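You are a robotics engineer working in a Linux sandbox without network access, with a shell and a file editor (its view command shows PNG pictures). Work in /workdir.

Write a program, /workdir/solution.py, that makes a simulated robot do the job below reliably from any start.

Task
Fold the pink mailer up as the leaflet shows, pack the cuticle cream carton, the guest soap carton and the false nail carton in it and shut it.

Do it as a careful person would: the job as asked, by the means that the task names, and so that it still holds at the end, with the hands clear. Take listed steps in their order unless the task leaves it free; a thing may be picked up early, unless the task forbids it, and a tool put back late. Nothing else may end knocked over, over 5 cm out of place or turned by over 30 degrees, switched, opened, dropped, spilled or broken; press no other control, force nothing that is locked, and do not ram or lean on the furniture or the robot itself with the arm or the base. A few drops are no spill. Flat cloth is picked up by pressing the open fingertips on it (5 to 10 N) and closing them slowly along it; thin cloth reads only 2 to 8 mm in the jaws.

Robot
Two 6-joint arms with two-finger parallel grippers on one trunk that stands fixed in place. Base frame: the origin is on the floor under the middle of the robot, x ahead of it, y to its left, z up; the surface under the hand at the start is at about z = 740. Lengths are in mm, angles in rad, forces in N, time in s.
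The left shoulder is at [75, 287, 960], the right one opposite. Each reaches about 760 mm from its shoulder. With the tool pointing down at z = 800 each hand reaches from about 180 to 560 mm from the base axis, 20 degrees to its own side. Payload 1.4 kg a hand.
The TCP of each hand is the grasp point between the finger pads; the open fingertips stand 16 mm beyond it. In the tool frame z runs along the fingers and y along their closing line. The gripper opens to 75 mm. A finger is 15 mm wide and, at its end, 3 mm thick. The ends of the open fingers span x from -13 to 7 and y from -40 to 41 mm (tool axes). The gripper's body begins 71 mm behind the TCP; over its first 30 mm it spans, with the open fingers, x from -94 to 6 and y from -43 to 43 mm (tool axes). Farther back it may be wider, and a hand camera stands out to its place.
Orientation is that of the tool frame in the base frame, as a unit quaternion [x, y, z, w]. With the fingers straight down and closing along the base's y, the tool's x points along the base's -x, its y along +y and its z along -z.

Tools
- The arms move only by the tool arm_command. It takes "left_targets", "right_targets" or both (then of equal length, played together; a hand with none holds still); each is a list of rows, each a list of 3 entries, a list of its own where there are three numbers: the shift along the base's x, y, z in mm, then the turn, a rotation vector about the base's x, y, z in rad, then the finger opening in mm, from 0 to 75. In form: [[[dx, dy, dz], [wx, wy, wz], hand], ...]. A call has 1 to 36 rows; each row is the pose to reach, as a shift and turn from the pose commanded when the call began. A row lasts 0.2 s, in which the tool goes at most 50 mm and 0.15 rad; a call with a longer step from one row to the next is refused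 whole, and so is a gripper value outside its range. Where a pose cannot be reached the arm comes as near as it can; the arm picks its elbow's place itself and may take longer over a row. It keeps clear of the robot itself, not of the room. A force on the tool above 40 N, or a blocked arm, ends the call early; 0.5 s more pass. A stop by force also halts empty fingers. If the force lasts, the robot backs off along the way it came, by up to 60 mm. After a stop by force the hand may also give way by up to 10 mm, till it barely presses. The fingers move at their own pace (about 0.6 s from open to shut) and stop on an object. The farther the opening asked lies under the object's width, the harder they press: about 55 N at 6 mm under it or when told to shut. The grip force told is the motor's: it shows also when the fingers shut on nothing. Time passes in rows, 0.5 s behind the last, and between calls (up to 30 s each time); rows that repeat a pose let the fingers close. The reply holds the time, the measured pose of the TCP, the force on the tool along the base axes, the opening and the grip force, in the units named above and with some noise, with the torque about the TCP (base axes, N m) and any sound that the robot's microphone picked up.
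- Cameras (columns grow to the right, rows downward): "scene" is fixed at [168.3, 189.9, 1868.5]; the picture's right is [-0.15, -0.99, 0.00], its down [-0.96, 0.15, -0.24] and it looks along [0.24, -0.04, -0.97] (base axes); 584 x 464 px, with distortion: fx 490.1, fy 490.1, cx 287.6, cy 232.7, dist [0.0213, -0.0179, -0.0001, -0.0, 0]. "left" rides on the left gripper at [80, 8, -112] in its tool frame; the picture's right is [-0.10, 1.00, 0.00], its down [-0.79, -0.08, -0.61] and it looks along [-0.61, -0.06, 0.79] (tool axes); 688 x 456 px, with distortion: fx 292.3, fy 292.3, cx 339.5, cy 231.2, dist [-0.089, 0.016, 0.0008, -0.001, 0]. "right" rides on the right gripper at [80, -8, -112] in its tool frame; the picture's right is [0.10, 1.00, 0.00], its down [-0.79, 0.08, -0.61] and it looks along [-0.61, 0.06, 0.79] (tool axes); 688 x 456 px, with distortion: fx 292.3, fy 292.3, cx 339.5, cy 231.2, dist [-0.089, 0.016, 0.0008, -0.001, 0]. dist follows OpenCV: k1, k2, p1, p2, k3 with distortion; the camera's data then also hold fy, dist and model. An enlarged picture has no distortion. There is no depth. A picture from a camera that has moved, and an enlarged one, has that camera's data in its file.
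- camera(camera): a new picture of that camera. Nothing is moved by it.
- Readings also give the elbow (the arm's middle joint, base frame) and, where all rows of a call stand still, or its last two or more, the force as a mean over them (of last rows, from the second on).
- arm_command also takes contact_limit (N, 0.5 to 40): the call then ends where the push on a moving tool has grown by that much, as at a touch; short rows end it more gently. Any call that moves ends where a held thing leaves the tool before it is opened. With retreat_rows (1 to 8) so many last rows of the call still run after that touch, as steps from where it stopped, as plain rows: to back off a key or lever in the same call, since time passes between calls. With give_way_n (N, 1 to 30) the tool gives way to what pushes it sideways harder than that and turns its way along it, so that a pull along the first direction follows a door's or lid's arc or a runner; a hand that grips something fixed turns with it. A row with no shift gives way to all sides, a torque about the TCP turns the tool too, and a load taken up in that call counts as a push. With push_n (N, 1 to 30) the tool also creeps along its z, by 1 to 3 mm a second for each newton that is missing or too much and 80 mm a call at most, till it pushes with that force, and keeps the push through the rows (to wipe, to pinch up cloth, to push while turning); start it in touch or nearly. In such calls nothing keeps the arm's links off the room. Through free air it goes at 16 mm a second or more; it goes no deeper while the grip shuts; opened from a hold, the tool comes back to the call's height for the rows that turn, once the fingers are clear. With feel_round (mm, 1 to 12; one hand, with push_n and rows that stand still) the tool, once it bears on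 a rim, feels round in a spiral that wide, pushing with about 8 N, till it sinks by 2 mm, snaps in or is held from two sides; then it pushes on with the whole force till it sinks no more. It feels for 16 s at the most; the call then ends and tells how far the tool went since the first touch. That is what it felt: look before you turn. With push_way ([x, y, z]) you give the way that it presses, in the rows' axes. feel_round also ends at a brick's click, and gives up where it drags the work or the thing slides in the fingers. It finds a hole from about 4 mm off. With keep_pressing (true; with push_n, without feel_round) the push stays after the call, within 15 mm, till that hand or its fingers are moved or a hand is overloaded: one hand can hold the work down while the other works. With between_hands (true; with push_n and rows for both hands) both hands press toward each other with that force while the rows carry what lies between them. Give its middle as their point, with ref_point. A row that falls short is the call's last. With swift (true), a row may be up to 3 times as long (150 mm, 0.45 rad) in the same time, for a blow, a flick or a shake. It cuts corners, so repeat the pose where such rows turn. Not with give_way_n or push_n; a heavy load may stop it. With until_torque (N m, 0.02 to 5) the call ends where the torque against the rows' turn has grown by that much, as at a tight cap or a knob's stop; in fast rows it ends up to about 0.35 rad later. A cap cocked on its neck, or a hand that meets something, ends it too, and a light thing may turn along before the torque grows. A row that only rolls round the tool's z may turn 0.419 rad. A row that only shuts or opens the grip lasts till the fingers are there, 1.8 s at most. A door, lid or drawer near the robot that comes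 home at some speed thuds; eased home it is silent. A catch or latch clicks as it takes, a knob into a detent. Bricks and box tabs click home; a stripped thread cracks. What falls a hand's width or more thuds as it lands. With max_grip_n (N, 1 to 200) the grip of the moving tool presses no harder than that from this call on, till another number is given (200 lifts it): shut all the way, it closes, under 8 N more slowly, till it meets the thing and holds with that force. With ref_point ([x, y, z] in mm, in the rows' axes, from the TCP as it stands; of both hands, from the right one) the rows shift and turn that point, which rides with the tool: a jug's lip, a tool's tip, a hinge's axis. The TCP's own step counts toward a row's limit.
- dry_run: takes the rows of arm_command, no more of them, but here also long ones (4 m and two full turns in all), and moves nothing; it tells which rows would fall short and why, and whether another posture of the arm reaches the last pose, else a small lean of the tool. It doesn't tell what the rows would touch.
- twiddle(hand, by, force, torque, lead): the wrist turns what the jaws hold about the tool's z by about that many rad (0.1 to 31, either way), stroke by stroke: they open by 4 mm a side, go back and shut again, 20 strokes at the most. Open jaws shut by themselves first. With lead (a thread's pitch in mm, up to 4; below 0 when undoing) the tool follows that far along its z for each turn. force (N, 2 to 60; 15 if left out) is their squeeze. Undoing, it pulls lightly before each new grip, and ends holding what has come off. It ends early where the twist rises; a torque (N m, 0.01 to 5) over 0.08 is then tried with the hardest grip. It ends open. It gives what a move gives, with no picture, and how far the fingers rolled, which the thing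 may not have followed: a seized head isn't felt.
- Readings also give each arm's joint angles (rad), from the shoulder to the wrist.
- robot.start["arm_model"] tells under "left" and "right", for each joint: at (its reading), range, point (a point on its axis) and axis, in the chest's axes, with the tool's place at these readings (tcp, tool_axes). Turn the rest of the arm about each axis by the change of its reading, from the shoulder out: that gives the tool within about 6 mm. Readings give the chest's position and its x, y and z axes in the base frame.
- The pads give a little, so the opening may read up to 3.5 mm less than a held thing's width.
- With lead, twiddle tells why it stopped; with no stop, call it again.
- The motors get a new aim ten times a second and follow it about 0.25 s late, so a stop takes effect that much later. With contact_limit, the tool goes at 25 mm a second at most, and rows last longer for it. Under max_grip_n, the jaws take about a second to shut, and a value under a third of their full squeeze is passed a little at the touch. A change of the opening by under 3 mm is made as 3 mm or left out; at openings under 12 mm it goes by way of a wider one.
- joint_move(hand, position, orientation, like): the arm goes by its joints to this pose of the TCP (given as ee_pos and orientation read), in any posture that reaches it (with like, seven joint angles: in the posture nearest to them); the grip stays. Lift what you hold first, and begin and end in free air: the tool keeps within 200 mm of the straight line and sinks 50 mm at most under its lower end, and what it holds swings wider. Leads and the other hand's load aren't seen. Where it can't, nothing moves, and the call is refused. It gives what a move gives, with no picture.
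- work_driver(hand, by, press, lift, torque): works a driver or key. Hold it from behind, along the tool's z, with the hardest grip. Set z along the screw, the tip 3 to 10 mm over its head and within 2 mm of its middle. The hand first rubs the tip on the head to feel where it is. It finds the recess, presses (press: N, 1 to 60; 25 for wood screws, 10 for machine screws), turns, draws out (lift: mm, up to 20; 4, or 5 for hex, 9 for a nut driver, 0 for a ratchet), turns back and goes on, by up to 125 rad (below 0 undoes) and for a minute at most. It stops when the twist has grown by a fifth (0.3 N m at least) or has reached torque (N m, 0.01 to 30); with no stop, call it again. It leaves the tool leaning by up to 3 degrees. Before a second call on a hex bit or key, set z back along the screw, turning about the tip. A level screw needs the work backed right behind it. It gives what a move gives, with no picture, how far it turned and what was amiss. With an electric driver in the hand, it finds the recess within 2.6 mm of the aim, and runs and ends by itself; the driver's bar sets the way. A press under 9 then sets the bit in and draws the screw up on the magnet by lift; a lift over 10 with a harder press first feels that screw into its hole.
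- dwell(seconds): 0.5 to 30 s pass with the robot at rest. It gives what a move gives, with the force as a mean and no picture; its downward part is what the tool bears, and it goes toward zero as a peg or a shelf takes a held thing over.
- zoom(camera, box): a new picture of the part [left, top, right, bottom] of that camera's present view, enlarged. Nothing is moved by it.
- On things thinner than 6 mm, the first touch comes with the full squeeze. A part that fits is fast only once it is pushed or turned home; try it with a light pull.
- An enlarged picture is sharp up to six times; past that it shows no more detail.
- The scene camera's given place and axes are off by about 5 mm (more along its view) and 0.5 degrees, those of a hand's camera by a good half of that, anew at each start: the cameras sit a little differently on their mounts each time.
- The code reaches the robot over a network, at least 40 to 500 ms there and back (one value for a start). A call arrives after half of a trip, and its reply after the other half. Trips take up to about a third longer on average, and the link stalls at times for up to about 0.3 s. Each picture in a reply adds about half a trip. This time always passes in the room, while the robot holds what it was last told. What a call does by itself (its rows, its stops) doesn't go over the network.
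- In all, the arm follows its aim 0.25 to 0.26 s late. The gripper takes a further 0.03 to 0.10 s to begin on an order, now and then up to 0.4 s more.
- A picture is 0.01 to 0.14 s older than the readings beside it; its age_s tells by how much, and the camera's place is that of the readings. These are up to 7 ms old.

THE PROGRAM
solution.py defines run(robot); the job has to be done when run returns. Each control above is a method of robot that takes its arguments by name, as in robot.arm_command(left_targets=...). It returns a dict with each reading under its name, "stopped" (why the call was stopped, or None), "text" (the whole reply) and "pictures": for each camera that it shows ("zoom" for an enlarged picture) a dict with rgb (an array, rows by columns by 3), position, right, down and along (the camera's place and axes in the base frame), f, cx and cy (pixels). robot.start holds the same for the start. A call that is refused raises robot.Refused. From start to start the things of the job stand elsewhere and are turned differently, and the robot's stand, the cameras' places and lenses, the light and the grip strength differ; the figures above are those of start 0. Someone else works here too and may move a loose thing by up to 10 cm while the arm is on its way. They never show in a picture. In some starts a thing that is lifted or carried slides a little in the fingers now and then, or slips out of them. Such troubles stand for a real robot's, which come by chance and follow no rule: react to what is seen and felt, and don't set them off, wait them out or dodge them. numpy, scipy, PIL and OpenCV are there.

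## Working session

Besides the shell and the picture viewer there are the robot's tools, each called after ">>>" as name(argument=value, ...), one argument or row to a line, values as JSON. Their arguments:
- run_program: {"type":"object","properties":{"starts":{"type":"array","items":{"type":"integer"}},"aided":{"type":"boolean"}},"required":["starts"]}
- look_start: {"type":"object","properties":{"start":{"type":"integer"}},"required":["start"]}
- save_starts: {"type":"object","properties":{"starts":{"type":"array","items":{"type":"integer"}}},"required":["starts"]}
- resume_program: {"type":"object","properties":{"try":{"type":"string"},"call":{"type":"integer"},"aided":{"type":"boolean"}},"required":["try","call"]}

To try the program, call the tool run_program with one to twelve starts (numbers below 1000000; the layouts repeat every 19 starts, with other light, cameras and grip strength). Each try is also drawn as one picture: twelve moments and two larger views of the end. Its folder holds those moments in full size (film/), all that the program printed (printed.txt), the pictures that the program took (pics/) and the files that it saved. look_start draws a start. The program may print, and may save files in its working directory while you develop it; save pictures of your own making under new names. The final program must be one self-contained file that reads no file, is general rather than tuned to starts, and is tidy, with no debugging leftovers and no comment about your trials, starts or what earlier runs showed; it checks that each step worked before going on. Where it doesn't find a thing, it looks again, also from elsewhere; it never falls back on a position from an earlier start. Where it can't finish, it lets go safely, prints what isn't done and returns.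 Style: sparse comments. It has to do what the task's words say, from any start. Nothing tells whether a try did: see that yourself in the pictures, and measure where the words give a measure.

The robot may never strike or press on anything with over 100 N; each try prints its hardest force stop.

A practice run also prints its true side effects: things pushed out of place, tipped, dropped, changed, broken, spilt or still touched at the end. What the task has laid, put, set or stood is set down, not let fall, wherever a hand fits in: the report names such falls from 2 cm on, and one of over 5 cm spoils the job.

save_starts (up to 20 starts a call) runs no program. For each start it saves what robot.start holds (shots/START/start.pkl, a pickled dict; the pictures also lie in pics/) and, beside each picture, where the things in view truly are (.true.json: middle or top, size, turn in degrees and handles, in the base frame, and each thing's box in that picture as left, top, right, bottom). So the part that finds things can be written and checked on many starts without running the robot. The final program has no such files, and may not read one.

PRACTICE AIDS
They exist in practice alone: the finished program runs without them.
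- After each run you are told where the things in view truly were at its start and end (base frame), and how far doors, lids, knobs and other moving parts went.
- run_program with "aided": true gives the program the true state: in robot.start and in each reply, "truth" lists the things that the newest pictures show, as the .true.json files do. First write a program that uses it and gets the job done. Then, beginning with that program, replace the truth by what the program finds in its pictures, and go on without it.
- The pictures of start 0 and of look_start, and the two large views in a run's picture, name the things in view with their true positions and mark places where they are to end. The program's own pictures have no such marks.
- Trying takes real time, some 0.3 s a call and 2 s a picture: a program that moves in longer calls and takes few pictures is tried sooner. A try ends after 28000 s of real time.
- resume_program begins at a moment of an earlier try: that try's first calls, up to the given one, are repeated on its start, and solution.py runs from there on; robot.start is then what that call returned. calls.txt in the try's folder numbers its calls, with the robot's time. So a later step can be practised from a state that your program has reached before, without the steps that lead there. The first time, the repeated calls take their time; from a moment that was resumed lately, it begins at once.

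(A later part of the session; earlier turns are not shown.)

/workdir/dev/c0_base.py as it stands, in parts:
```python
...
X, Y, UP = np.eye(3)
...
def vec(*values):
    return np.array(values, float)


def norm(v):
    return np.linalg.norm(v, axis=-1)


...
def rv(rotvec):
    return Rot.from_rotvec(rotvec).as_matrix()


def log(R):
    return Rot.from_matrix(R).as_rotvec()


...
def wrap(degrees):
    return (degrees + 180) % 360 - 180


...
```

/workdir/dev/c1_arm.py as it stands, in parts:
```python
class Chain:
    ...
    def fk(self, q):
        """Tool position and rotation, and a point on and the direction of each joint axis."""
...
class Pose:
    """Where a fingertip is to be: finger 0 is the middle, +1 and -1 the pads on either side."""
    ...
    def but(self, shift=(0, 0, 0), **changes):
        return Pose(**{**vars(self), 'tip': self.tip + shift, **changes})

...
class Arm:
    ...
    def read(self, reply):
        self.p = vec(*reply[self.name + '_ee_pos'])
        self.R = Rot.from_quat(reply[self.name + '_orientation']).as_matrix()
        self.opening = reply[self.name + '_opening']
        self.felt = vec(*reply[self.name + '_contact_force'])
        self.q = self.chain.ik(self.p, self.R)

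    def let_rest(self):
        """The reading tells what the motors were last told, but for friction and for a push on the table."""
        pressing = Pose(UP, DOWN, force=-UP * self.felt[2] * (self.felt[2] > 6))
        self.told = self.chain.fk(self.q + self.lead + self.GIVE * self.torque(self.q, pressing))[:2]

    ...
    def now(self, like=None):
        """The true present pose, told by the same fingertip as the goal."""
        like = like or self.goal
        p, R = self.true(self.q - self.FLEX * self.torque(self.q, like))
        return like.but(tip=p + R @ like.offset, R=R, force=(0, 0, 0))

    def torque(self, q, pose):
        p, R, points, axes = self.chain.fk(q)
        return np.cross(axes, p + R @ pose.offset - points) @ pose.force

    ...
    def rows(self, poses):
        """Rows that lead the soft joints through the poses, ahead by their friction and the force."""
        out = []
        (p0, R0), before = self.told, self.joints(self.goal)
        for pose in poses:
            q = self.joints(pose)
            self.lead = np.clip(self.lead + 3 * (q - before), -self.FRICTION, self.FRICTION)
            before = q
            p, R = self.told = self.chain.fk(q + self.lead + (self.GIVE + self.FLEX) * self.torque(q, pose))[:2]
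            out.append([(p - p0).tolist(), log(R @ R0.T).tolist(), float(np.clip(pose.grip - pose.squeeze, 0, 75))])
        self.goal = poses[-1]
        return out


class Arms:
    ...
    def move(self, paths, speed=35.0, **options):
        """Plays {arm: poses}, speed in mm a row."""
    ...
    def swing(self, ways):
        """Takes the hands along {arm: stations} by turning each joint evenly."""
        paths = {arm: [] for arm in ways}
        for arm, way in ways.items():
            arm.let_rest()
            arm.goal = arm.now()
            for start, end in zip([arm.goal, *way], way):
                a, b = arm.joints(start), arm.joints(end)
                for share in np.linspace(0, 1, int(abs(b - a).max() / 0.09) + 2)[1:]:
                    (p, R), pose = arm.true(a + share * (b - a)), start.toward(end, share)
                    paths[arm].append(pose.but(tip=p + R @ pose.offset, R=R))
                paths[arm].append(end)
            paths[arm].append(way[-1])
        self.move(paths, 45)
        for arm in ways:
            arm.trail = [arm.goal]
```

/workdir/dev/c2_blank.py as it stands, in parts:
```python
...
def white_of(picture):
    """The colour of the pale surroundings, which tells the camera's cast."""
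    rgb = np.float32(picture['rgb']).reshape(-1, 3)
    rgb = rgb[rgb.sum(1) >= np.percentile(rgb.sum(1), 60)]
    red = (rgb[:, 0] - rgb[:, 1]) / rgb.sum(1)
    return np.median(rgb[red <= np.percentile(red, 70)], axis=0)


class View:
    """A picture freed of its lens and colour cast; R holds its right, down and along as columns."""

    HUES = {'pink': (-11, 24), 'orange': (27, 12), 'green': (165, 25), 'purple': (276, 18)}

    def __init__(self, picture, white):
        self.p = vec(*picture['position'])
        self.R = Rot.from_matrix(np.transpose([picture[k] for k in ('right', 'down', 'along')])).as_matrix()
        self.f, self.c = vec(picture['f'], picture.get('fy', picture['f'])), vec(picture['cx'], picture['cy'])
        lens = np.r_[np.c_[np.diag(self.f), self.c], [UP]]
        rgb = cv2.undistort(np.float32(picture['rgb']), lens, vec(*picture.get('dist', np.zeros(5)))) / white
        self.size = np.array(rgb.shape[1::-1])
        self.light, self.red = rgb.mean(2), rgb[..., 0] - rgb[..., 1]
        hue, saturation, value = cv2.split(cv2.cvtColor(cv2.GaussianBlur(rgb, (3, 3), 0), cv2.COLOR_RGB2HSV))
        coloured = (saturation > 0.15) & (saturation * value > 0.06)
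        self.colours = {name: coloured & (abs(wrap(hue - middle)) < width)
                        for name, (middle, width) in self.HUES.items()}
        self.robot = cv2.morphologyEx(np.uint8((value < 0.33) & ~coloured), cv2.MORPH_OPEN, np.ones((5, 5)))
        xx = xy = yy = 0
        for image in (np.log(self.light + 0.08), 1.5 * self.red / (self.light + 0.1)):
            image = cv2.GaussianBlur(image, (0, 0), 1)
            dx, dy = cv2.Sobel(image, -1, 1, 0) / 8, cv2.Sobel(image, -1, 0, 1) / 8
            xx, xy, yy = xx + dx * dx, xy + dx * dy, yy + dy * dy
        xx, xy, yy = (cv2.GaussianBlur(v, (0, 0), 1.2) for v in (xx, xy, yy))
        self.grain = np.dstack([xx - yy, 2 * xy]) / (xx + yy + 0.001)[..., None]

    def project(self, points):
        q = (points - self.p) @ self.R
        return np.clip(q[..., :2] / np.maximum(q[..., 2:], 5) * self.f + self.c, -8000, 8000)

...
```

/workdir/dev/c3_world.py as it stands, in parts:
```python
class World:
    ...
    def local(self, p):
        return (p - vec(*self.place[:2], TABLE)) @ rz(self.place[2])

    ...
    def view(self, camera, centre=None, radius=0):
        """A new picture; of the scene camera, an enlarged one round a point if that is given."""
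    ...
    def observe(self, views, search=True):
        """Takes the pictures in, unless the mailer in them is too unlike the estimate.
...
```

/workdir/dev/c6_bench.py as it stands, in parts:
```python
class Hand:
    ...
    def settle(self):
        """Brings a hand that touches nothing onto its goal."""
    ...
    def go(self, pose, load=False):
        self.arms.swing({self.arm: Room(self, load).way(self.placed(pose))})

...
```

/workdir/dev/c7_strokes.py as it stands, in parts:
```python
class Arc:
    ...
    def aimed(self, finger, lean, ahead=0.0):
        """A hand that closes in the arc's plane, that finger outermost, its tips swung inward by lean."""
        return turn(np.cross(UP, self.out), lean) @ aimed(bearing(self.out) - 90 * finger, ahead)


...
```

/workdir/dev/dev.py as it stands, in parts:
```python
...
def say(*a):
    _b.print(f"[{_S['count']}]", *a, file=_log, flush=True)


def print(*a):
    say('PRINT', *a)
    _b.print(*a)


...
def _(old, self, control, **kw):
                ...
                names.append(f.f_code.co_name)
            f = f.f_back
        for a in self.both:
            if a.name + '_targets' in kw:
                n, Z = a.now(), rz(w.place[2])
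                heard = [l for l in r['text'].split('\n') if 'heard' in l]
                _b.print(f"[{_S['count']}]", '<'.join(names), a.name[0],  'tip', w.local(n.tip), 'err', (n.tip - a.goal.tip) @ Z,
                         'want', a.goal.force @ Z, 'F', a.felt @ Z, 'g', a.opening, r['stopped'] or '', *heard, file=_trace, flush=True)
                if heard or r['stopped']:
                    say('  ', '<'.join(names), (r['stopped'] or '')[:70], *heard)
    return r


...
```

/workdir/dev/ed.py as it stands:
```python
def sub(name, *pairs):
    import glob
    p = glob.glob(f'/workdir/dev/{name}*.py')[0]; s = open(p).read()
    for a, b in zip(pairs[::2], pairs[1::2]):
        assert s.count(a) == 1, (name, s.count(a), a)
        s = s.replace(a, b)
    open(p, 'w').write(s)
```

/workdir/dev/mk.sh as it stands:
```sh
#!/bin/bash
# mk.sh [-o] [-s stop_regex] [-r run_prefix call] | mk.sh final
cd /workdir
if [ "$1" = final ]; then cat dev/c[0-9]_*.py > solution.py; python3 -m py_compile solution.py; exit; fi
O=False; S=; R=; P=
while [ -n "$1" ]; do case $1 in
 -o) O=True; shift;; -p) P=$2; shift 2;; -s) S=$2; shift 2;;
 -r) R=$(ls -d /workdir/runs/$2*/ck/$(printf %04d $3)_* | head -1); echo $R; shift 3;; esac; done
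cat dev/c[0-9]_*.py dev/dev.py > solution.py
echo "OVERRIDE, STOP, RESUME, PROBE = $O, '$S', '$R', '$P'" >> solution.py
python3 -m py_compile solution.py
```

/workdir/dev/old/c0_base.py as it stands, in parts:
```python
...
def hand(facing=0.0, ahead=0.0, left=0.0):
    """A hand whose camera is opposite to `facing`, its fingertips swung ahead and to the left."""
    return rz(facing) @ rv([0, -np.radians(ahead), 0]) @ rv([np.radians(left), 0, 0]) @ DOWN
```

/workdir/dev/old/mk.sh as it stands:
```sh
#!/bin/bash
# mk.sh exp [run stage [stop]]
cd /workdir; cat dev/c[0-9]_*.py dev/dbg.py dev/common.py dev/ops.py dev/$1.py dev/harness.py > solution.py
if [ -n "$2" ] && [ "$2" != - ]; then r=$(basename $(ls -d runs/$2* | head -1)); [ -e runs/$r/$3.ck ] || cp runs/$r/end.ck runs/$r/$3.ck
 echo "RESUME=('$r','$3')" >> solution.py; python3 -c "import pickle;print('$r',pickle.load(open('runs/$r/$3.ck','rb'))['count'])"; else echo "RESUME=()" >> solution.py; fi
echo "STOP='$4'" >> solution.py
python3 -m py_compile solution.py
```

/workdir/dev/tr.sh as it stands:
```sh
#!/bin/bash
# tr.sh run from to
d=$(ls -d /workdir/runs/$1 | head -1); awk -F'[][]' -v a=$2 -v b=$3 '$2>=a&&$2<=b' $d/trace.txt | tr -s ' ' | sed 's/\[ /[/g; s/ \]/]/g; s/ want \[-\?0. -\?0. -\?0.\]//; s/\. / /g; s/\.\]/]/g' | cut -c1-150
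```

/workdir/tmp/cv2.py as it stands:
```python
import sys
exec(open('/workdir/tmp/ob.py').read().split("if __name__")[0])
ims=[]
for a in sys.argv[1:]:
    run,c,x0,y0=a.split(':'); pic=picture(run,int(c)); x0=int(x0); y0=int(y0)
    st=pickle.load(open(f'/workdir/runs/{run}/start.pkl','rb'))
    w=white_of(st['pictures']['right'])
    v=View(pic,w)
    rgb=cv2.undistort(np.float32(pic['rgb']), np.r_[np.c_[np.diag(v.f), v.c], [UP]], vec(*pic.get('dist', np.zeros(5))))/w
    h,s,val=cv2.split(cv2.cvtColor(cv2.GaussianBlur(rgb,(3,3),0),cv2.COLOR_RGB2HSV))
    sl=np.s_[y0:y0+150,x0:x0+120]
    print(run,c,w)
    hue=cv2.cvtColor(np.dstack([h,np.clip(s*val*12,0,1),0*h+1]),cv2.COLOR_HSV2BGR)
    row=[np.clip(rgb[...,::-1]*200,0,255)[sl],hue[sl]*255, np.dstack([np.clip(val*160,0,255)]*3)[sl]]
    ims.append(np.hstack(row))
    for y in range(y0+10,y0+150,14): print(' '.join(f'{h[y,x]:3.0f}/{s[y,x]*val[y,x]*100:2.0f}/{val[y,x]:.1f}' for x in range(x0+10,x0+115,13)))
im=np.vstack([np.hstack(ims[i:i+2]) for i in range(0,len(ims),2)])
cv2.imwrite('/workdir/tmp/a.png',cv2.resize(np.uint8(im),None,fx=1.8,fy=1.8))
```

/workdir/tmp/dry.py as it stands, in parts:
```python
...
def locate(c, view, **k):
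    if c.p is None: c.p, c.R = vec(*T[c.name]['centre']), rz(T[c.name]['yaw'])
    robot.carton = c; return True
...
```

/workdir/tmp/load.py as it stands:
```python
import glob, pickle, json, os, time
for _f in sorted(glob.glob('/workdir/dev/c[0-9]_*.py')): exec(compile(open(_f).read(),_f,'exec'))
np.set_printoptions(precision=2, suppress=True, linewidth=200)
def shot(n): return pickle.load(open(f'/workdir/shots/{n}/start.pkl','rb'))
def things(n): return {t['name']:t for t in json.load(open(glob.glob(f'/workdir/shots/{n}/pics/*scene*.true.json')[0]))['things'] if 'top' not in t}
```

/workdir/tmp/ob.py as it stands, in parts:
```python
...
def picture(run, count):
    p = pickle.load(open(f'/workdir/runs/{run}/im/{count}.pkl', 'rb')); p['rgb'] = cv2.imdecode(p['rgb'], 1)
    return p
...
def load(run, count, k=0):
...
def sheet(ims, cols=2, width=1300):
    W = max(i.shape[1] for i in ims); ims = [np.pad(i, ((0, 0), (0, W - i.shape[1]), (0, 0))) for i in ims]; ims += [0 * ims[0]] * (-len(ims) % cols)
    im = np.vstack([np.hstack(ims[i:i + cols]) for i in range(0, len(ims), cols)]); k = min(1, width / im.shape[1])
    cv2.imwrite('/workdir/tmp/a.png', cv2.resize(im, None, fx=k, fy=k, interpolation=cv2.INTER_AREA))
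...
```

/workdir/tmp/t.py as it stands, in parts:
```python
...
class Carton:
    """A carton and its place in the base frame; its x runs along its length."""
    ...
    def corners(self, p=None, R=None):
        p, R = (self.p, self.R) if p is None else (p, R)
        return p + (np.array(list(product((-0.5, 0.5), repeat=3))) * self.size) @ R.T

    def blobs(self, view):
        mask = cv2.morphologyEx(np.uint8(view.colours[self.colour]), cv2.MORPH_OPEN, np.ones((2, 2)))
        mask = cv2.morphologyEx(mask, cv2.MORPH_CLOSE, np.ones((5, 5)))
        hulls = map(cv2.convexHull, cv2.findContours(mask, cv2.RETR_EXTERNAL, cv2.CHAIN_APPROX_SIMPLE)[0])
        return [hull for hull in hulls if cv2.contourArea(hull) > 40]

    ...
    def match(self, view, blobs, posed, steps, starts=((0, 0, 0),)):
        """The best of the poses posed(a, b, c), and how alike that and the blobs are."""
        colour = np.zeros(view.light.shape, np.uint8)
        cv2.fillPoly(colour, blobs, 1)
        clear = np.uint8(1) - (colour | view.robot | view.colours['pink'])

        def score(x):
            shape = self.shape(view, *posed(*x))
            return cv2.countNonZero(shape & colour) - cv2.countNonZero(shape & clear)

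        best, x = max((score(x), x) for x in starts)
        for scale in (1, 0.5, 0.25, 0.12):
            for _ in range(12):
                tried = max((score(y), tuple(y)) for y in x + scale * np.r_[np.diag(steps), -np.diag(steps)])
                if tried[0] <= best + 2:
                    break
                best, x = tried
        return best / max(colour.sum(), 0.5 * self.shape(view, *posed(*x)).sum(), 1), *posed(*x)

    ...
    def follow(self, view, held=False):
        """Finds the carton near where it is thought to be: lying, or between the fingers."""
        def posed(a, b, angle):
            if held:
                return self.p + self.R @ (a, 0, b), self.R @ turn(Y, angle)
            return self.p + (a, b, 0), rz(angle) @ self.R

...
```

View /workdir/tmp/a.png

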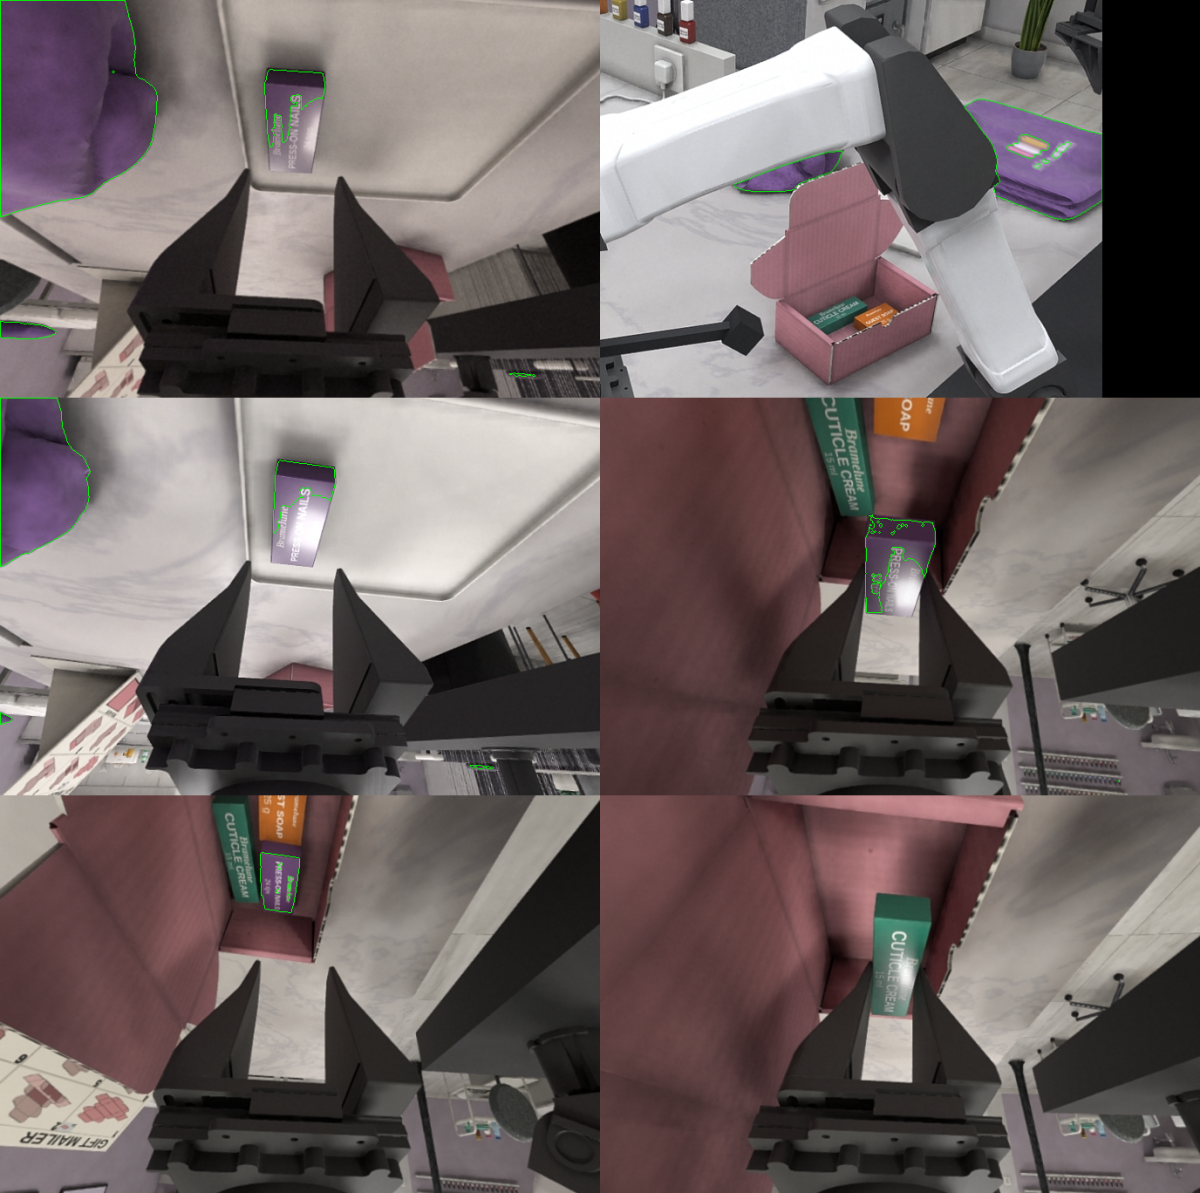

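```bash
cd /workdir; mv tmp/cv2.py tmp/hue.py; rm -rf tmp/__pycache__; python3 tmp/hue.py 093_start5:748:280:65 093_start11:738:280:65 093_start16:708:285:120 093_start16:718:270:20
```

```text
093_start5 748 [177. 165. 160.]
157/ 1/0.9 292/ 0/0.7 265/ 1/0.4  28/ 1/0.5 108/ 0/0.4  35/ 0/0.5  29/ 1/0.6 118/ 1/0.9 110/ 1/0.9
 66/ 2/0.7 297/ 2/0.5 282/10/0.3 283/ 9/0.3 281/10/0.3 286/ 9/0.3 283/ 9/0.3 111/ 1/0.8  95/ 1/0.9
 77/ 2/0.7 279/10/0.5 277/19/0.6 275/17/0.6 275/16/0.6 272/16/0.7 271/15/0.7 129/ 1/0.8  96/ 1/0.9
 73/ 1/0.7 274/ 6/0.5 275/17/0.6 273/15/0.6 265/ 9/0.9 272/12/0.8 266/10/0.8 115/ 1/0.8  76/ 1/0.9
 89/ 1/0.8 286/ 2/0.6 275/10/0.8 274/14/0.7 267/ 9/0.9 265/ 9/0.9 272/ 5/0.7  63/ 0/0.8 129/ 1/0.9
105/ 2/0.8 229/ 0/0.6 277/ 9/0.8 272/13/0.7 270/ 8/0.8 254/ 6/1.1 175/ 0/0.8  84/ 1/0.8  73/ 1/0.9
103/ 1/0.8  22/ 1/0.7 278/ 7/0.9 272/11/0.7 263/ 8/0.9 228/ 6/1.3 121/ 1/0.8  81/ 1/0.8  61/ 1/0.8
 96/ 2/0.9  96/ 1/0.8 275/ 6/0.9 260/ 8/0.8 262/ 7/0.9 242/ 5/1.2  73/ 1/0.8  37/ 1/0.8  61/ 2/0.8
 73/ 1/0.9 124/ 1/1.0 249/ 8/1.0 261/ 8/0.9 262/ 8/0.9 263/ 7/0.9  97/ 1/0.9  85/ 1/0.9  84/ 1/0.9
101/ 1/0.8 112/ 2/1.1 114/ 1/1.0 159/ 1/1.1 117/ 1/1.1  83/ 0/1.0 131/ 1/1.0 132/ 2/1.0 153/ 1/1.0
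093_start11 738 [184. 178. 176.]
129/ 1/1.0 101/ 1/0.8 282/ 2/0.5 279/ 8/0.3 279/ 8/0.2 280/ 5/0.3 284/ 1/0.5  58/ 1/0.7 122/ 1/1.1
108/ 2/0.9  87/ 1/0.8 275/14/0.6 278/16/0.4 280/12/0.3 280/12/0.3 282/11/0.3 281/12/0.3 131/ 1/1.0
133/ 1/1.0  85/ 1/0.8 273/17/0.7 272/19/0.8 271/18/0.8 271/16/0.8 271/18/0.8 273/18/0.7 109/ 1/1.0
109/ 2/1.0  81/ 1/0.8 273/17/0.7 270/17/0.9 266/14/1.0 263/12/1.0 265/14/1.0 256/ 2/1.0 138/ 2/1.0
133/ 1/0.9  98/ 1/0.8 271/17/0.8 267/10/1.1 248/ 8/1.3 250/ 9/1.3 253/10/1.2 136/ 2/1.0 135/ 1/1.1
137/ 1/0.9 101/ 1/0.8 269/16/0.9 263/11/1.0 213/ 7/1.4 216/ 6/1.4 224/ 7/1.4 125/ 1/1.0 125/ 1/1.1
 96/ 2/0.9 128/ 1/0.9 265/11/0.9 254/ 9/1.1 210/ 6/1.4 196/ 6/1.4 252/ 4/1.0 128/ 1/1.0 108/ 2/1.1
 99/ 1/1.0 110/ 2/1.1 262/12/1.0 259/11/1.0 245/ 8/1.3 245/ 8/1.3 109/ 1/1.0 127/ 1/1.1  76/ 1/1.1
 86/ 1/1.1 123/ 1/1.2 264/12/1.0 264/13/1.0 264/13/1.0 262/12/1.1 113/ 2/1.2 113/ 1/1.2 127/ 1/1.2
 89/ 2/0.8 130/ 2/1.1 122/ 2/1.2 119/ 1/1.2 130/ 2/1.3 137/ 2/1.3 116/ 2/1.3 115/ 2/1.3  39/ 1/0.5
093_start16 708 [174. 167. 159.]
 83/ 0/1.1 148/ 1/1.2 130/ 0/1.1 111/ 1/1.2 188/ 0/1.1  84/ 1/1.1 118/ 1/1.1  69/ 1/0.9  43/ 5/0.8
152/ 1/1.1 146/ 1/1.2 138/ 1/1.1 129/ 1/1.1 158/ 1/1.1 136/ 1/1.1  43/ 5/1.1  35/ 5/1.1  44/ 5/1.0
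117/ 1/1.1 147/ 1/1.2 143/ 1/1.1 102/ 0/1.1  58/ 1/0.8  46/ 3/0.3  43/ 5/1.1  45/ 5/1.0  47/ 4/1.0
119/ 1/1.1 120/ 1/1.1 114/ 1/1.2  41/ 1/0.2  14/ 1/0.3  42/ 1/0.3  27/ 5/1.0  37/ 4/1.0  51/ 4/1.0
100/ 1/1.1 189/ 0/1.1 357/ 3/0.3  29/ 2/0.2  44/ 1/0.2 352/17/0.7  30/ 4/1.0  25/ 3/0.9  30/ 4/1.0
 99/ 1/1.1 359/15/0.4 359/ 2/0.3  62/ 1/0.1 354/10/0.3 354/25/0.6 354/24/0.6 351/24/0.7 353/17/0.9
288/ 7/0.2 284/15/0.4 323/ 2/0.3   9/ 2/0.3 355/19/0.4 356/21/0.5 352/22/0.6 360/15/0.5 360/20/0.7
273/11/0.5 280/10/0.5 298/ 4/0.2  15/34/0.6  24/49/0.7 355/14/0.3  10/10/0.5 356/26/0.8  13/ 9/0.7
284/17/0.5 281/15/0.4  26/75/0.9  27/58/1.2  28/64/1.1  17/25/0.3 356/24/0.8 356/23/0.7  34/ 6/0.8
159/24/0.6 351/11/0.4  20/34/0.4  26/70/1.0   7/12/0.5 356/23/0.8 358/22/0.7   0/13/0.5  23/ 6/0.7
093_start16 718 [174. 167. 159.]
284/13/0.6 194/ 5/1.5 196/ 6/1.5 196/ 6/1.5 191/ 5/1.5 189/ 5/1.5 195/ 3/1.4 194/ 7/1.5 198/ 7/1.5
197/ 7/1.5 194/ 6/1.5 202/ 8/1.5 196/ 6/1.5 196/ 5/1.5 194/ 8/1.5 196/ 7/1.5 198/ 5/1.5 200/ 3/1.4
201/ 6/1.5 194/ 7/1.5 197/ 6/1.5 201/ 7/1.5 197/ 7/1.5 198/ 6/1.5 184/ 3/1.4 187/ 2/1.3 168/ 1/1.1
204/ 9/1.6 199/ 4/1.5 206/11/1.6 203/ 9/1.6 182/ 3/1.4 185/ 2/1.3 129/ 1/1.2 211/ 1/1.1 199/ 0/1.1
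197/ 8/1.5 194/ 6/1.5 192/ 4/1.5 192/ 3/1.4 187/ 1/1.3 122/ 0/1.1 108/ 1/1.1 154/ 1/1.1  42/ 0/1.1
191/ 5/1.5 197/ 4/1.5 179/ 2/1.4 118/ 1/1.2 132/ 0/1.2  49/ 0/1.1 135/ 1/1.1 134/ 0/1.1  94/ 0/1.1
160/ 1/1.3 146/ 2/1.3  98/ 1/1.2 114/ 1/1.1 173/ 1/1.2  96/ 1/1.1 117/ 1/1.1 108/ 1/1.1  91/ 1/1.1
108/ 1/1.2 123/ 1/1.2 121/ 0/1.2 135/ 1/1.1 121/ 1/1.2 182/ 1/1.1 130/ 1/1.1 100/ 1/1.1 125/ 0/1.1
118/ 1/1.1 138/ 1/1.1 112/ 1/1.2 104/ 1/1.1  99/ 1/1.1  84/ 1/1.1 123/ 0/1.1  49/ 1/0.8  38/ 1/0.2
114/ 1/1.1 125/ 1/1.1 131/ 1/1.1  94/ 1/1.1 120/ 1/1.1 156/ 1/1.1  32/ 5/1.0  51/ 1/0.3  44/ 4/1.1
```

```bash
cd /workdir; cat > tmp/tru.py <<'E'
import sys,glob,pickle,numpy as np
np.set_printoptions(precision=1,suppress=True)
for run in sys.argv[1:]:
  for f in sorted(glob.glob(f'/workdir/runs/{run}/obs/*'),key=lambda f:int(f.split('_')[-1][:-4])):
    s=pickle.load(open(f,'rb')); T=s['truth']
    if 'pink mailer' not in T: continue
    m=T['pink mailer'][1]; a=np.radians(m['yaw']+90); R=np.array([[np.cos(a),-np.sin(a),0],[np.sin(a),np.cos(a),0],[0,0,1]])
    out=''
    for c in s['cartons']:
        if c['name'] in T:
            n,t=T[c['name']]; p=(np.array(t['centre'])-[*m['centre'][:2],740])@R
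            if abs(p[:2]).max()<100: out+=f" {c['colour']}@{n} {p} yaw {(t['yaw']-m['yaw']+90)%180-90:.0f} t{t['tilt']}"
    if out: print(run[4:],s['count'],out)
E
python3 tmp/tru.py 093_start16 | head -9;python3 tmp/tru.py 093_start5 | head -6; python3 tmp/tru.py 093_start11 | head -6; bash dev/tr.sh 093_start16 691 718
```

```text
start16 650  green@650 [-12.1  -7.   81. ] yaw 0 t0
start16 650  green@650 [-12.1  -7.   81. ] yaw 0 t0
start16 665  green@665 [31.7 11.1 12. ] yaw 7 t0
start16 680  green@680 [31.7 11.1 12. ] yaw 7 t0 orange@680 [ -5.6 -41.4  88. ] yaw 0 t0
start16 690  green@690 [31.7 11.1 12. ] yaw 7 t0 orange@690 [ -5.2 -37.3  12. ] yaw -1 t0
start16 708  green@708 [31.7 11.1 12. ] yaw 7 t0 orange@708 [ -5.2 -37.3  12. ] yaw -1 t0 purple@708 [-7.3 33.3 86. ] yaw 0 t6
start16 718  green@718 [32.6 11.2 12. ] yaw 6 t0 orange@718 [ -5.2 -37.3  11. ] yaw -1 t0 purple@718 [-6.5 28.3 19. ] yaw -1 t13
start16 723  green@723 [32.6 11.2 12. ] yaw 6 t0 orange@723 [ -5.2 -37.3  11. ] yaw -1 t0 purple@723 [-6.5 28.3 19. ] yaw -1 t13
start16 739  green@739 [31.5 12.1 12. ] yaw 6 t0 orange@739 [ -5.4 -36.3  12. ] yaw -1 t0 purple@739 [-6.5 28.3 19. ] yaw -1 t13
start5 703  green@703 [-0.6 -2.1 87. ] yaw 0 t0
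start5 720  green@720 [33.2  2.4 12. ] yaw 1 t0
start5 736  green@736 [33.2  2.4 12. ] yaw 1 t0 orange@736 [ -5.3 -40.8  89. ] yaw 0 t0
start5 746  green@746 [33.2  2.4 12. ] yaw 1 t0 orange@746 [ -4.5 -39.6  11. ] yaw 1 t0
start5 790  green@790 [33.2  2.4 12. ] yaw 1 t0 orange@790 [ -4.5 -39.6  11. ] yaw 1 t0
start5 794  green@794 [33.2  2.4 12. ] yaw 1 t0 orange@794 [ -4.5 -39.6  11. ] yaw 1 t0
start11 692  green@692 [-5.9 -1.  92. ] yaw -1 t1
start11 709  green@709 [33.8  3.9 12. ] yaw 0 t0
start11 725  green@725 [33.8  3.9 12. ] yaw 0 t0 orange@725 [ -6.  -40.7  91. ] yaw -1 t1
start11 735  green@735 [35.8  4.3 12. ] yaw 2 t0 orange@735 [ -4.1 -40.3  12. ] yaw -1 t0
start11 773  green@773 [35.8  4.3 12. ] yaw 2 t0 orange@773 [ -4.1 -40.3  12. ] yaw -1 t0
start11 777  green@777 [35.8  4.3 12. ] yaw 2 t0 orange@777 [ -4.1 -40.3  12. ] yaw -1 t0
[691] go<pick r tip [26.4 -381.6 51.9] err [-1.4 -2.9 -3.2] F [-0.9 -0.5 0.1] g 50.4 
[692] settle<pick r tip [29.2 -379.2 54.2] err [1.4 -0.5 -0.9] F [-0.1 -0.1 -2.2] g 50.4 
[693] settle<pick r tip [29.6 -378.2 55.1] err [1.7 0.6 0] F [0.4 0.8 -1.6] g 50.4 
[694] settle<pick r tip [29.4 -377.9 55.6] err [1.6 0.9 0.5] F [3.1 2.9 -1.4] g 50.4 
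[696] pick<pack r tip [15.3 -374.5 36.3] err [-3.4 -0 1.2] F [-0.4 -1.4 1.8] g 50.4 
[697] settle<pick r tip [17.2 -373.4 35.2] err [-1.4 1 0.1] F [-2.4 -1.1 1.4] g 50.4 
[698] settle<pick r tip [19.4 -373.8 35.4] err [0.7 0.6 0.3] F [1.8 0.4 0.9] g 50.4 
[699] settle<pick r tip [19.5 -374.4 34.9] err [0.9 0.1 -0.1] F [-0.1 0.1 0.7] g 50.4 
[700] pick<pack r tip [17.6 -374.8 10] err [-1 -0.3 -0.1] F [0.8 -0.4 1.1] g 50.4 
[701] pick<pack r tip [18.6 -375.6 9.2] err [-0.1 -1.1 -0.8] F [-2.2 0.2 0.3] g 33.3 
[702] pick<pack r tip [24.7 -375.4 50.1] err [6 -1 0.1] F [-0.4 1.3 -1.7] g 33.3 
[703] go<pack r tip [-8.3 38 87.2] err [-4.3 5 2.2] F [-2 -8.2 -1.4] g 33.3 
[704] settle<pack r tip [-8.4 29.2 78.6] err [-4.4 -3.8 -6.4] F [3.2 7.3 -0.3] g 33.3 
[705] settle<pack r tip [-4.7 33.7 83.7] err [-0.7 0.7 -1.3] F [0.5 0.4 -1.7] g 33.3 
[706] settle<pack r tip [-4.1 33 84.5] err [-0.1 0 -0.5] F [3.5 6.9 -0.1] g 33.3 
[709] set_down<pack r tip [-1.6 32.7 89.6] err [2.4 0.8 5.6] F [-3.7 -7.5 0] g 33.3 
[710] set_down<pack r tip [-3.5 30.6 40.6] err [0.5 -1.3 4.6] F [-1.1 -0.9 1.4] g 33.3 
[711] settle<set_down r tip [-2.3 34.4 36.9] err [1.7 2.5 0.8] F [-2.8 -7.4 0.1] g 33.3 
[712] settle<set_down r tip [-3.2 34.5 36.7] err [0.8 2.6 0.7] F [-2.7 -7 0.3] g 33.3 
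[713] settle<set_down r tip [-4.3 30.8 34] err [-0.3 -1.1 -2.1] F [1.2 2 1.2] g 33.3 
[714] set_down<pack r tip [-5.4 30.2 16.8] err [-1.4 -1.8 2.7] F [-3.2 -6.3 3.7] g 33.3 
[715] set_down<pack r tip [-2.8 31.1 43.2] err [1.2 -0.8 -0.9] F [-0.5 0.3 -1.4] g 40.3 
[716] go<pack r tip [-28.1 -1.6 150.4] err [-3.1 -1.6 0.4] F [1.8 1.6 -1.8] g 40.3 
```

```bash
cd /workdir; cat > tmp/fol.py <<'E'
import sys
exec(open('/workdir/tmp/ob.py').read().split("if __name__")[0])
ims=[]
for a in sys.argv[1:]:
    run,c,i=a.split(':'); w,views,s=load(run,int(c)); w.observe(views); v=views[0]
    c=w.cartons[int(i)]; im=v.rgb.copy()
    def out(col): cv2.polylines(im,[cv2.convexHull(np.int32(v.project(c.corners())))],True,col,1)
    out((255,0,0)); p0=w.local(c.p); ok=c.follow(v); out((0,255,255)); print(a,ok,p0,w.local(c.p))
    cv2.drawContours(im,c.blobs(v),-1,(0,255,0),1)
    ims.append(cv2.resize(im[:228,172:516],None,fx=1.5,fy=1.5))
sheet(ims,2,1376)
E
python3 tmp/fol.py 093_start16:690:1 093_start5:746:1 093_start16:718:2 093_start11:709:0
```

```text
093_start16:690:1 True [ -4.04 -39.17  11.3 ] [ -5.52 -30.3   11.3 ]
093_start5:746:1 True [ -4.2  -39.13  11.3 ] [ -6.38 -27.33  11.3 ]
093_start16:718:2 True [-3.95 32.84 10.8 ] [-6.68 49.11 10.8 ]
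093_start11:709:0 True [35.27 -0.04 11.8 ] [32.08  2.8  11.8 ]
```

View /workdir/tmp/a.png

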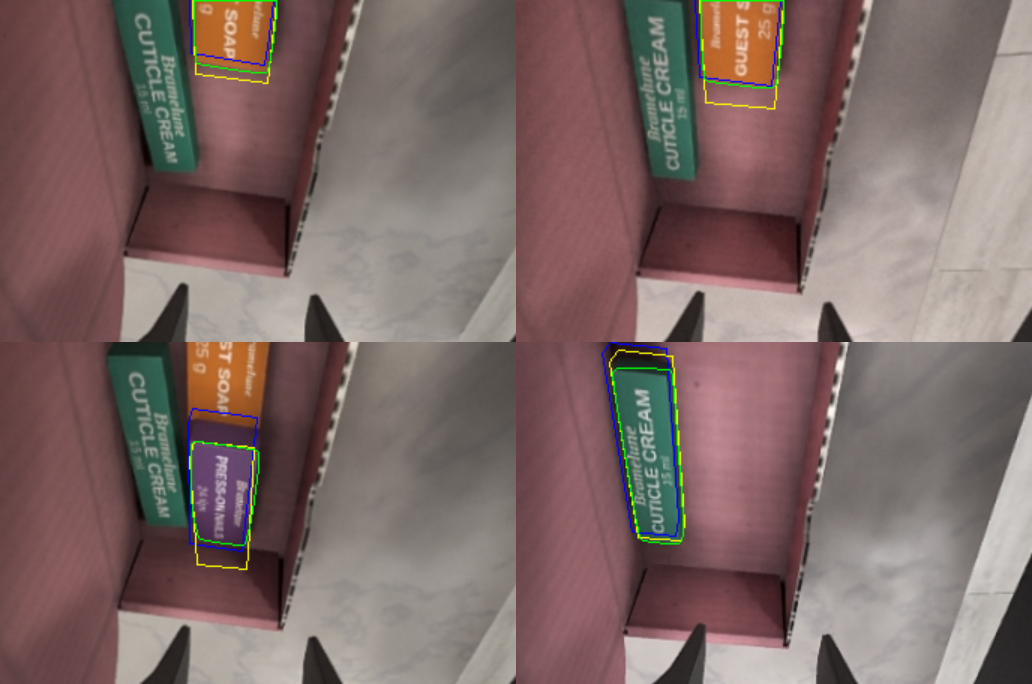

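```bash
cd /workdir/dev; cp -r /workdir/dev /tmp/dev_093; cat > /tmp/e.py <<'E'
from ed import sub
sub('c2', """'purple': (276, 18)}""", """'purple': (272, 32)}""",
"""        self.colours = {name: coloured & (abs(wrap(hue - middle)) < width)
                        for name, (middle, width) in self.HUES.items()}
""", """        self.tints = {name: (saturation * value > 0.045) & (abs(wrap(hue - middle)) < width)
                      for name, (middle, width) in self.HUES.items()}
        self.colours = {name: coloured & tint for name, tint in self.tints.items()}
""")
sub('c5', """        mask = cv2.morphologyEx(np.uint8(view.colours[self.colour]), cv2.MORPH_OPEN, np.ones((2, 2)))
        mask = cv2.morphologyEx(mask, cv2.MORPH_CLOSE, np.ones((5, 5)))
""", """        \"\"\"Outlines of the patches of its colour, with their parts that are pale from glare or dark from shade.\"\"\"
        sure, tint = (cv2.morphologyEx(np.uint8(masks[self.colour]), cv2.MORPH_OPEN, np.ones((2, 2)))
                      for masks in (view.colours, view.tints))
        labels = cv2.connectedComponents(tint)[1]
        mask = cv2.morphologyEx(np.uint8(np.isin(labels, labels[sure > 0])), cv2.MORPH_CLOSE, np.ones((5, 5)))
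""",
"""        clear = np.uint8(1) - (colour | view.robot | view.colours['pink'])

        def score(x):
            shape = self.shape(view, *posed(*x))
            return cv2.countNonZero(shape & colour) - cv2.countNonZero(shape & clear)
""", """        weights = np.float32(np.select([colour > 0, view.robot > 0, view.colours['pink']], [1, 0, -0.35], -1))

        def score(x):
            return float(np.vdot(weights, self.shape(view, *posed(*x))))
""")
sub('c1', """            p, R = self.told = self.chain.fk(q + self.lead + (self.GIVE + self.FLEX) * self.torque(q, pose))[:2]
""", """            p, R = self.chain.fk(q + self.lead + (self.GIVE + self.FLEX) * self.torque(q, pose))[:2]
            shift, spin = p - self.told[0], log(R @ self.told[1].T)
            share = 1 / max(1, norm(shift) / 49, norm(spin) / 0.145)
            p, R = self.told = self.told[0] + share * shift, rv(share * spin) @ self.told[1]
""",
"""        for arm, way in ways.items():
            arm.let_rest()
            arm.goal = arm.now()
""", """        for arm, way in ways.items():
            arm.let_rest()
            arm.goal = arm.now()
            arm.trail = [arm.goal]
""")
sub('dev', """                if heard or r['stopped']:
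""", """                if 'out of reach' in r['text'] and not r['stopped']:
                    say('  ', '<'.join(names), *[l[:330] for l in r['text'].split('\\n') if 'out of reach' in l])
                if heard or r['stopped']:
""")
E
cat ed.py; python3 /tmp/e.py 2>&1 || PYTHONPATH=. python3 /tmp/e.py; cd ..; python3 tmp/fol.py 093_start16:690:1 093_start5:746:1 093_start16:718:2 093_start11:709:0; grep -rh "out of reach" runs/0[0-8]*/printed.txt | cut -c1-400 | sort | uniq | head -12
```

```text
def sub(name, *pairs):
    import glob
    p = glob.glob(f'/workdir/dev/{name}*.py')[0]; s = open(p).read()
    for a, b in zip(pairs[::2], pairs[1::2]):
        assert s.count(a) == 1, (name, s.count(a), a)
        s = s.replace(a, b)
    open(p, 'w').write(s)
Traceback (most recent call last):
  File "/tmp/e.py", line 1, in <module>
    from ed import sub
ModuleNotFoundError: No module named 'ed'
093_start16:690:1 True [ -4.04 -39.17  11.3 ] [ -5.13 -34.79  11.3 ]
093_start5:746:1 True [ -4.2  -39.13  11.3 ] [ -5.21 -37.79  11.3 ]
093_start16:718:2 True [-3.95 32.84 10.8 ] [-6.79 40.73 10.8 ]
093_start11:709:0 True [35.27 -0.04 11.8 ] [32.46  7.08 11.8 ]
   !! ["right hand out of reach, approached as far as the arm can: row 9 (row 9: the arm can't take that pose from this posture; short by 16.0 mm and 0.052 rad)"]
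```

```bash
cd /workdir; cat > tmp/loc.py <<'E'
import sys
exec(open('/workdir/tmp/ob.py').read().split("if __name__")[0])
ims=[]
SZ=dict(green=(90,26,18),orange=(56,36,17),purple=(75,34,16))
for d in sorted(glob.glob('/workdir/runs/'+sys.argv[1])):
    run=d.split('/')[-1]
    if not os.path.exists(d+'/im'): continue
    st=pickle.load(open(d+'/start.pkl','rb')); seen=set()
    for n,col,cam,ok in re.findall(r'\[(\d+)\]\s+locate (\w+) (\w+) (\w+)',open(d+'/log.txt').read()):
        if (col,cam,ok) in seen or not os.path.exists(f'{d}/im/{n}.pkl'): continue
        seen.add((col,cam,ok))
        pic=picture(run,int(n)); v=View(pic,white_of(st['pictures'][cam])); c=Carton('x',col,SZ[col])
        t=time.time(); new=c.locate(v)
        print(run[:11],n,col,cam,ok,new,f'{time.time()-t:.1f}',end=' | ')
        if cam=='right' or not new:
            im=cv2.undistort(np.ascontiguousarray(pic['rgb'][:, :, ::-1]), np.r_[np.c_[np.diag(v.f), v.c], [UP]], vec(*pic.get('dist', np.zeros(5))))
            cv2.drawContours(im,c.blobs(v),-1,(0,255,0),1)
            if new:
                cv2.polylines(im,[cv2.convexHull(np.int32(v.project(c.corners())))],True,(0,255,255),1)
                u=np.int32(v.project(c.p)); im=np.pad(im,((90,90),(90,90),(0,0)))[u[1]:u[1]+180,u[0]:u[0]+180]
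            else: im=cv2.resize(im,(180,180))
            ims.append(im)
    print()
sheet(ims,7,1376)
E
python3 tmp/loc.py '09[0-3]*'
```

```text
090_start0 4 green scene True True 0.0 | 090_start0 5 orange scene True True 0.0 | 090_start0 6 purple scene True True 0.0 | 
090_start16 4 green scene False False 0.0 | 090_start16 6 green right True True 0.0 | 090_start16 8 orange scene True False 0.0 | 090_start16 9 purple scene True True 0.0 | 090_start16 788 orange right True True 0.0 | 090_start16 813 purple right True True 0.0 | 
090_start5 4 green scene True False 0.0 | 090_start5 5 orange scene True True 0.0 | 090_start5 6 purple scene True True 0.0 | 


093_start11 4 green scene True True 0.0 | 093_start11 5 orange scene True True 0.0 | 093_start11 6 purple scene True True 0.0 | 093_start11 681 green right True True 0.0 | 093_start11 714 orange right True True 0.0 | 093_start11 738 purple right False True 0.0 | 
093_start16 4 green scene False False 0.0 | 093_start16 6 green right True True 0.0 | 093_start16 8 orange scene True False 0.0 | 093_start16 9 purple scene True True 0.0 | 093_start16 670 orange right True True 0.0 | 093_start16 695 purple right True True 0.0 | 
093_start17 4 green scene False False 0.0 | 093_start17 6 green right True True 0.0 | 093_start17 8 orange scene False False 0.0 | 093_start17 10 orange right True True 0.0 | 093_start17 12 purple scene False False 0.0 | 093_start17 14 purple right True True 0.0 | 
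093_start5 4 green scene True False 0.0 | 093_start5 5 orange scene True True 0.0 | 093_start5 6 purple scene True True 0.0 | 093_start5 685 green right True True 0.0 | 093_start5 725 orange right True True 0.0 | 093_start5 748 purple right False True 0.0 | 093_start5 750 purple scene False False 0.0 | 093_start5 752 purple right True True 0.0 | 
```

View /workdir/tmp/a.png

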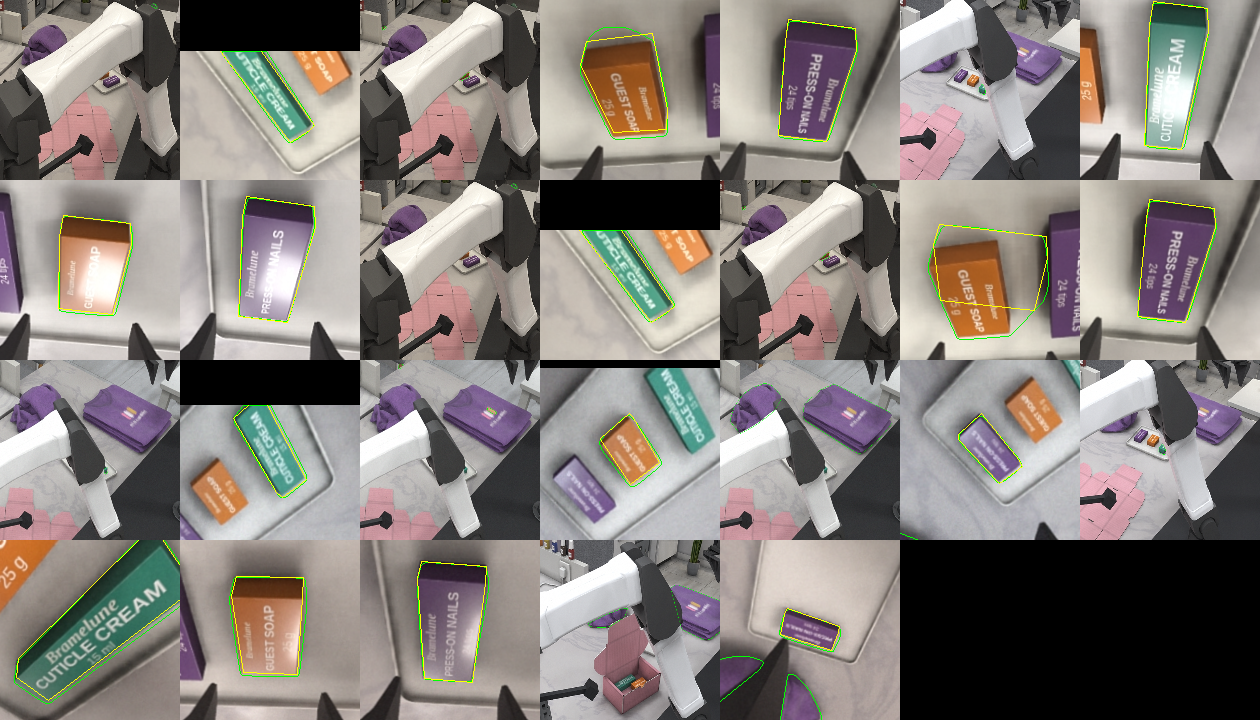

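```bash
cd /workdir/dev; cat > /tmp/e.py <<'E'
from ed import sub
sub('c2', """    HUES = {'pink': (-11, 24), 'orange': (27, 12), 'green': (165, 25), 'purple': (272, 32)}""",
"""    # Hue, its tolerance and the least chroma.
    HUES = {'pink': (-11, 24, 0.06), 'orange': (27, 12, 0.12), 'green': (165, 25, 0.055), 'purple': (272, 32, 0.045)}""",
"""(saturation * value > 0.045) & (abs(wrap(hue - middle)) < width)
                      for name, (middle, width) in""", """(saturation * value > chroma) & (abs(wrap(hue - middle)) < width)
                      for name, (middle, width, chroma) in""")
sub('c8', """            spot = Pose((-4, (0, -39, 33)[i], 85), aimed(90, 20))""", """            spot = Pose((-4, (0, -42, 33)[i], 85), aimed(90, 20))""",
"""        hand.go(Pose((-25, 0, 150), aimed(90, 12), 40))""", """        hand.go(Pose((-25, -30, 150), aimed(90, 12), 40))""",
"""        hand = self.right
        hand.move(*[down.but(UP * 70)] * 2)
        hand.move(*[down.but(UP * 22)] * 2, speed=12)
        hand.settle()
        hand.move(down, down, speed=4)
""", """        hand, aside = self.right, Y * 4 * (spot.tip[1] > 0)
        hand.move(*[down.but(UP * 70)] * 2)
        hand.move(down.but(UP * 40), *[down.but(UP * 22 + aside)] * 2, speed=12)
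        hand.settle()
        hand.move(down.but(UP * 10 + aside), down, down, speed=4)
""")
E
PYTHONPATH=. python3 /tmp/e.py; cd ..;python3 tmp/fol.py 093_start16:690:1 093_start5:746:1 093_start16:718:2 093_start11:709:0;  python3 tmp/loc.py '09[0-3]*' | tr '|' '\n' | grep -v "True True\|False False"; bash dev/mk.sh -r 093_start16 820
```

```text
093_start16:690:1 True [ -4.04 -39.17  11.3 ] [ -5.13 -34.79  11.3 ]
093_start5:746:1 True [ -4.2  -39.13  11.3 ] [ -5.21 -37.79  11.3 ]
093_start16:718:2 True [-3.95 32.84 10.8 ] [-6.79 40.73 10.8 ]
093_start11:709:0 True [35.27 -0.04 11.8 ] [32.26  8.17 11.8 ]
 
 090_start16 8 orange scene True False 0.0 
 
090_start5 4 green scene True False 0.0 
 


 093_start11 738 purple right False True 0.0 
 
 093_start16 8 orange scene True False 0.0 
 
 
093_start5 4 green scene True False 0.0 
 093_start5 748 purple right False True 0.0 
 
/workdir/runs/093_start16/ck/0820_shut.pkl
```

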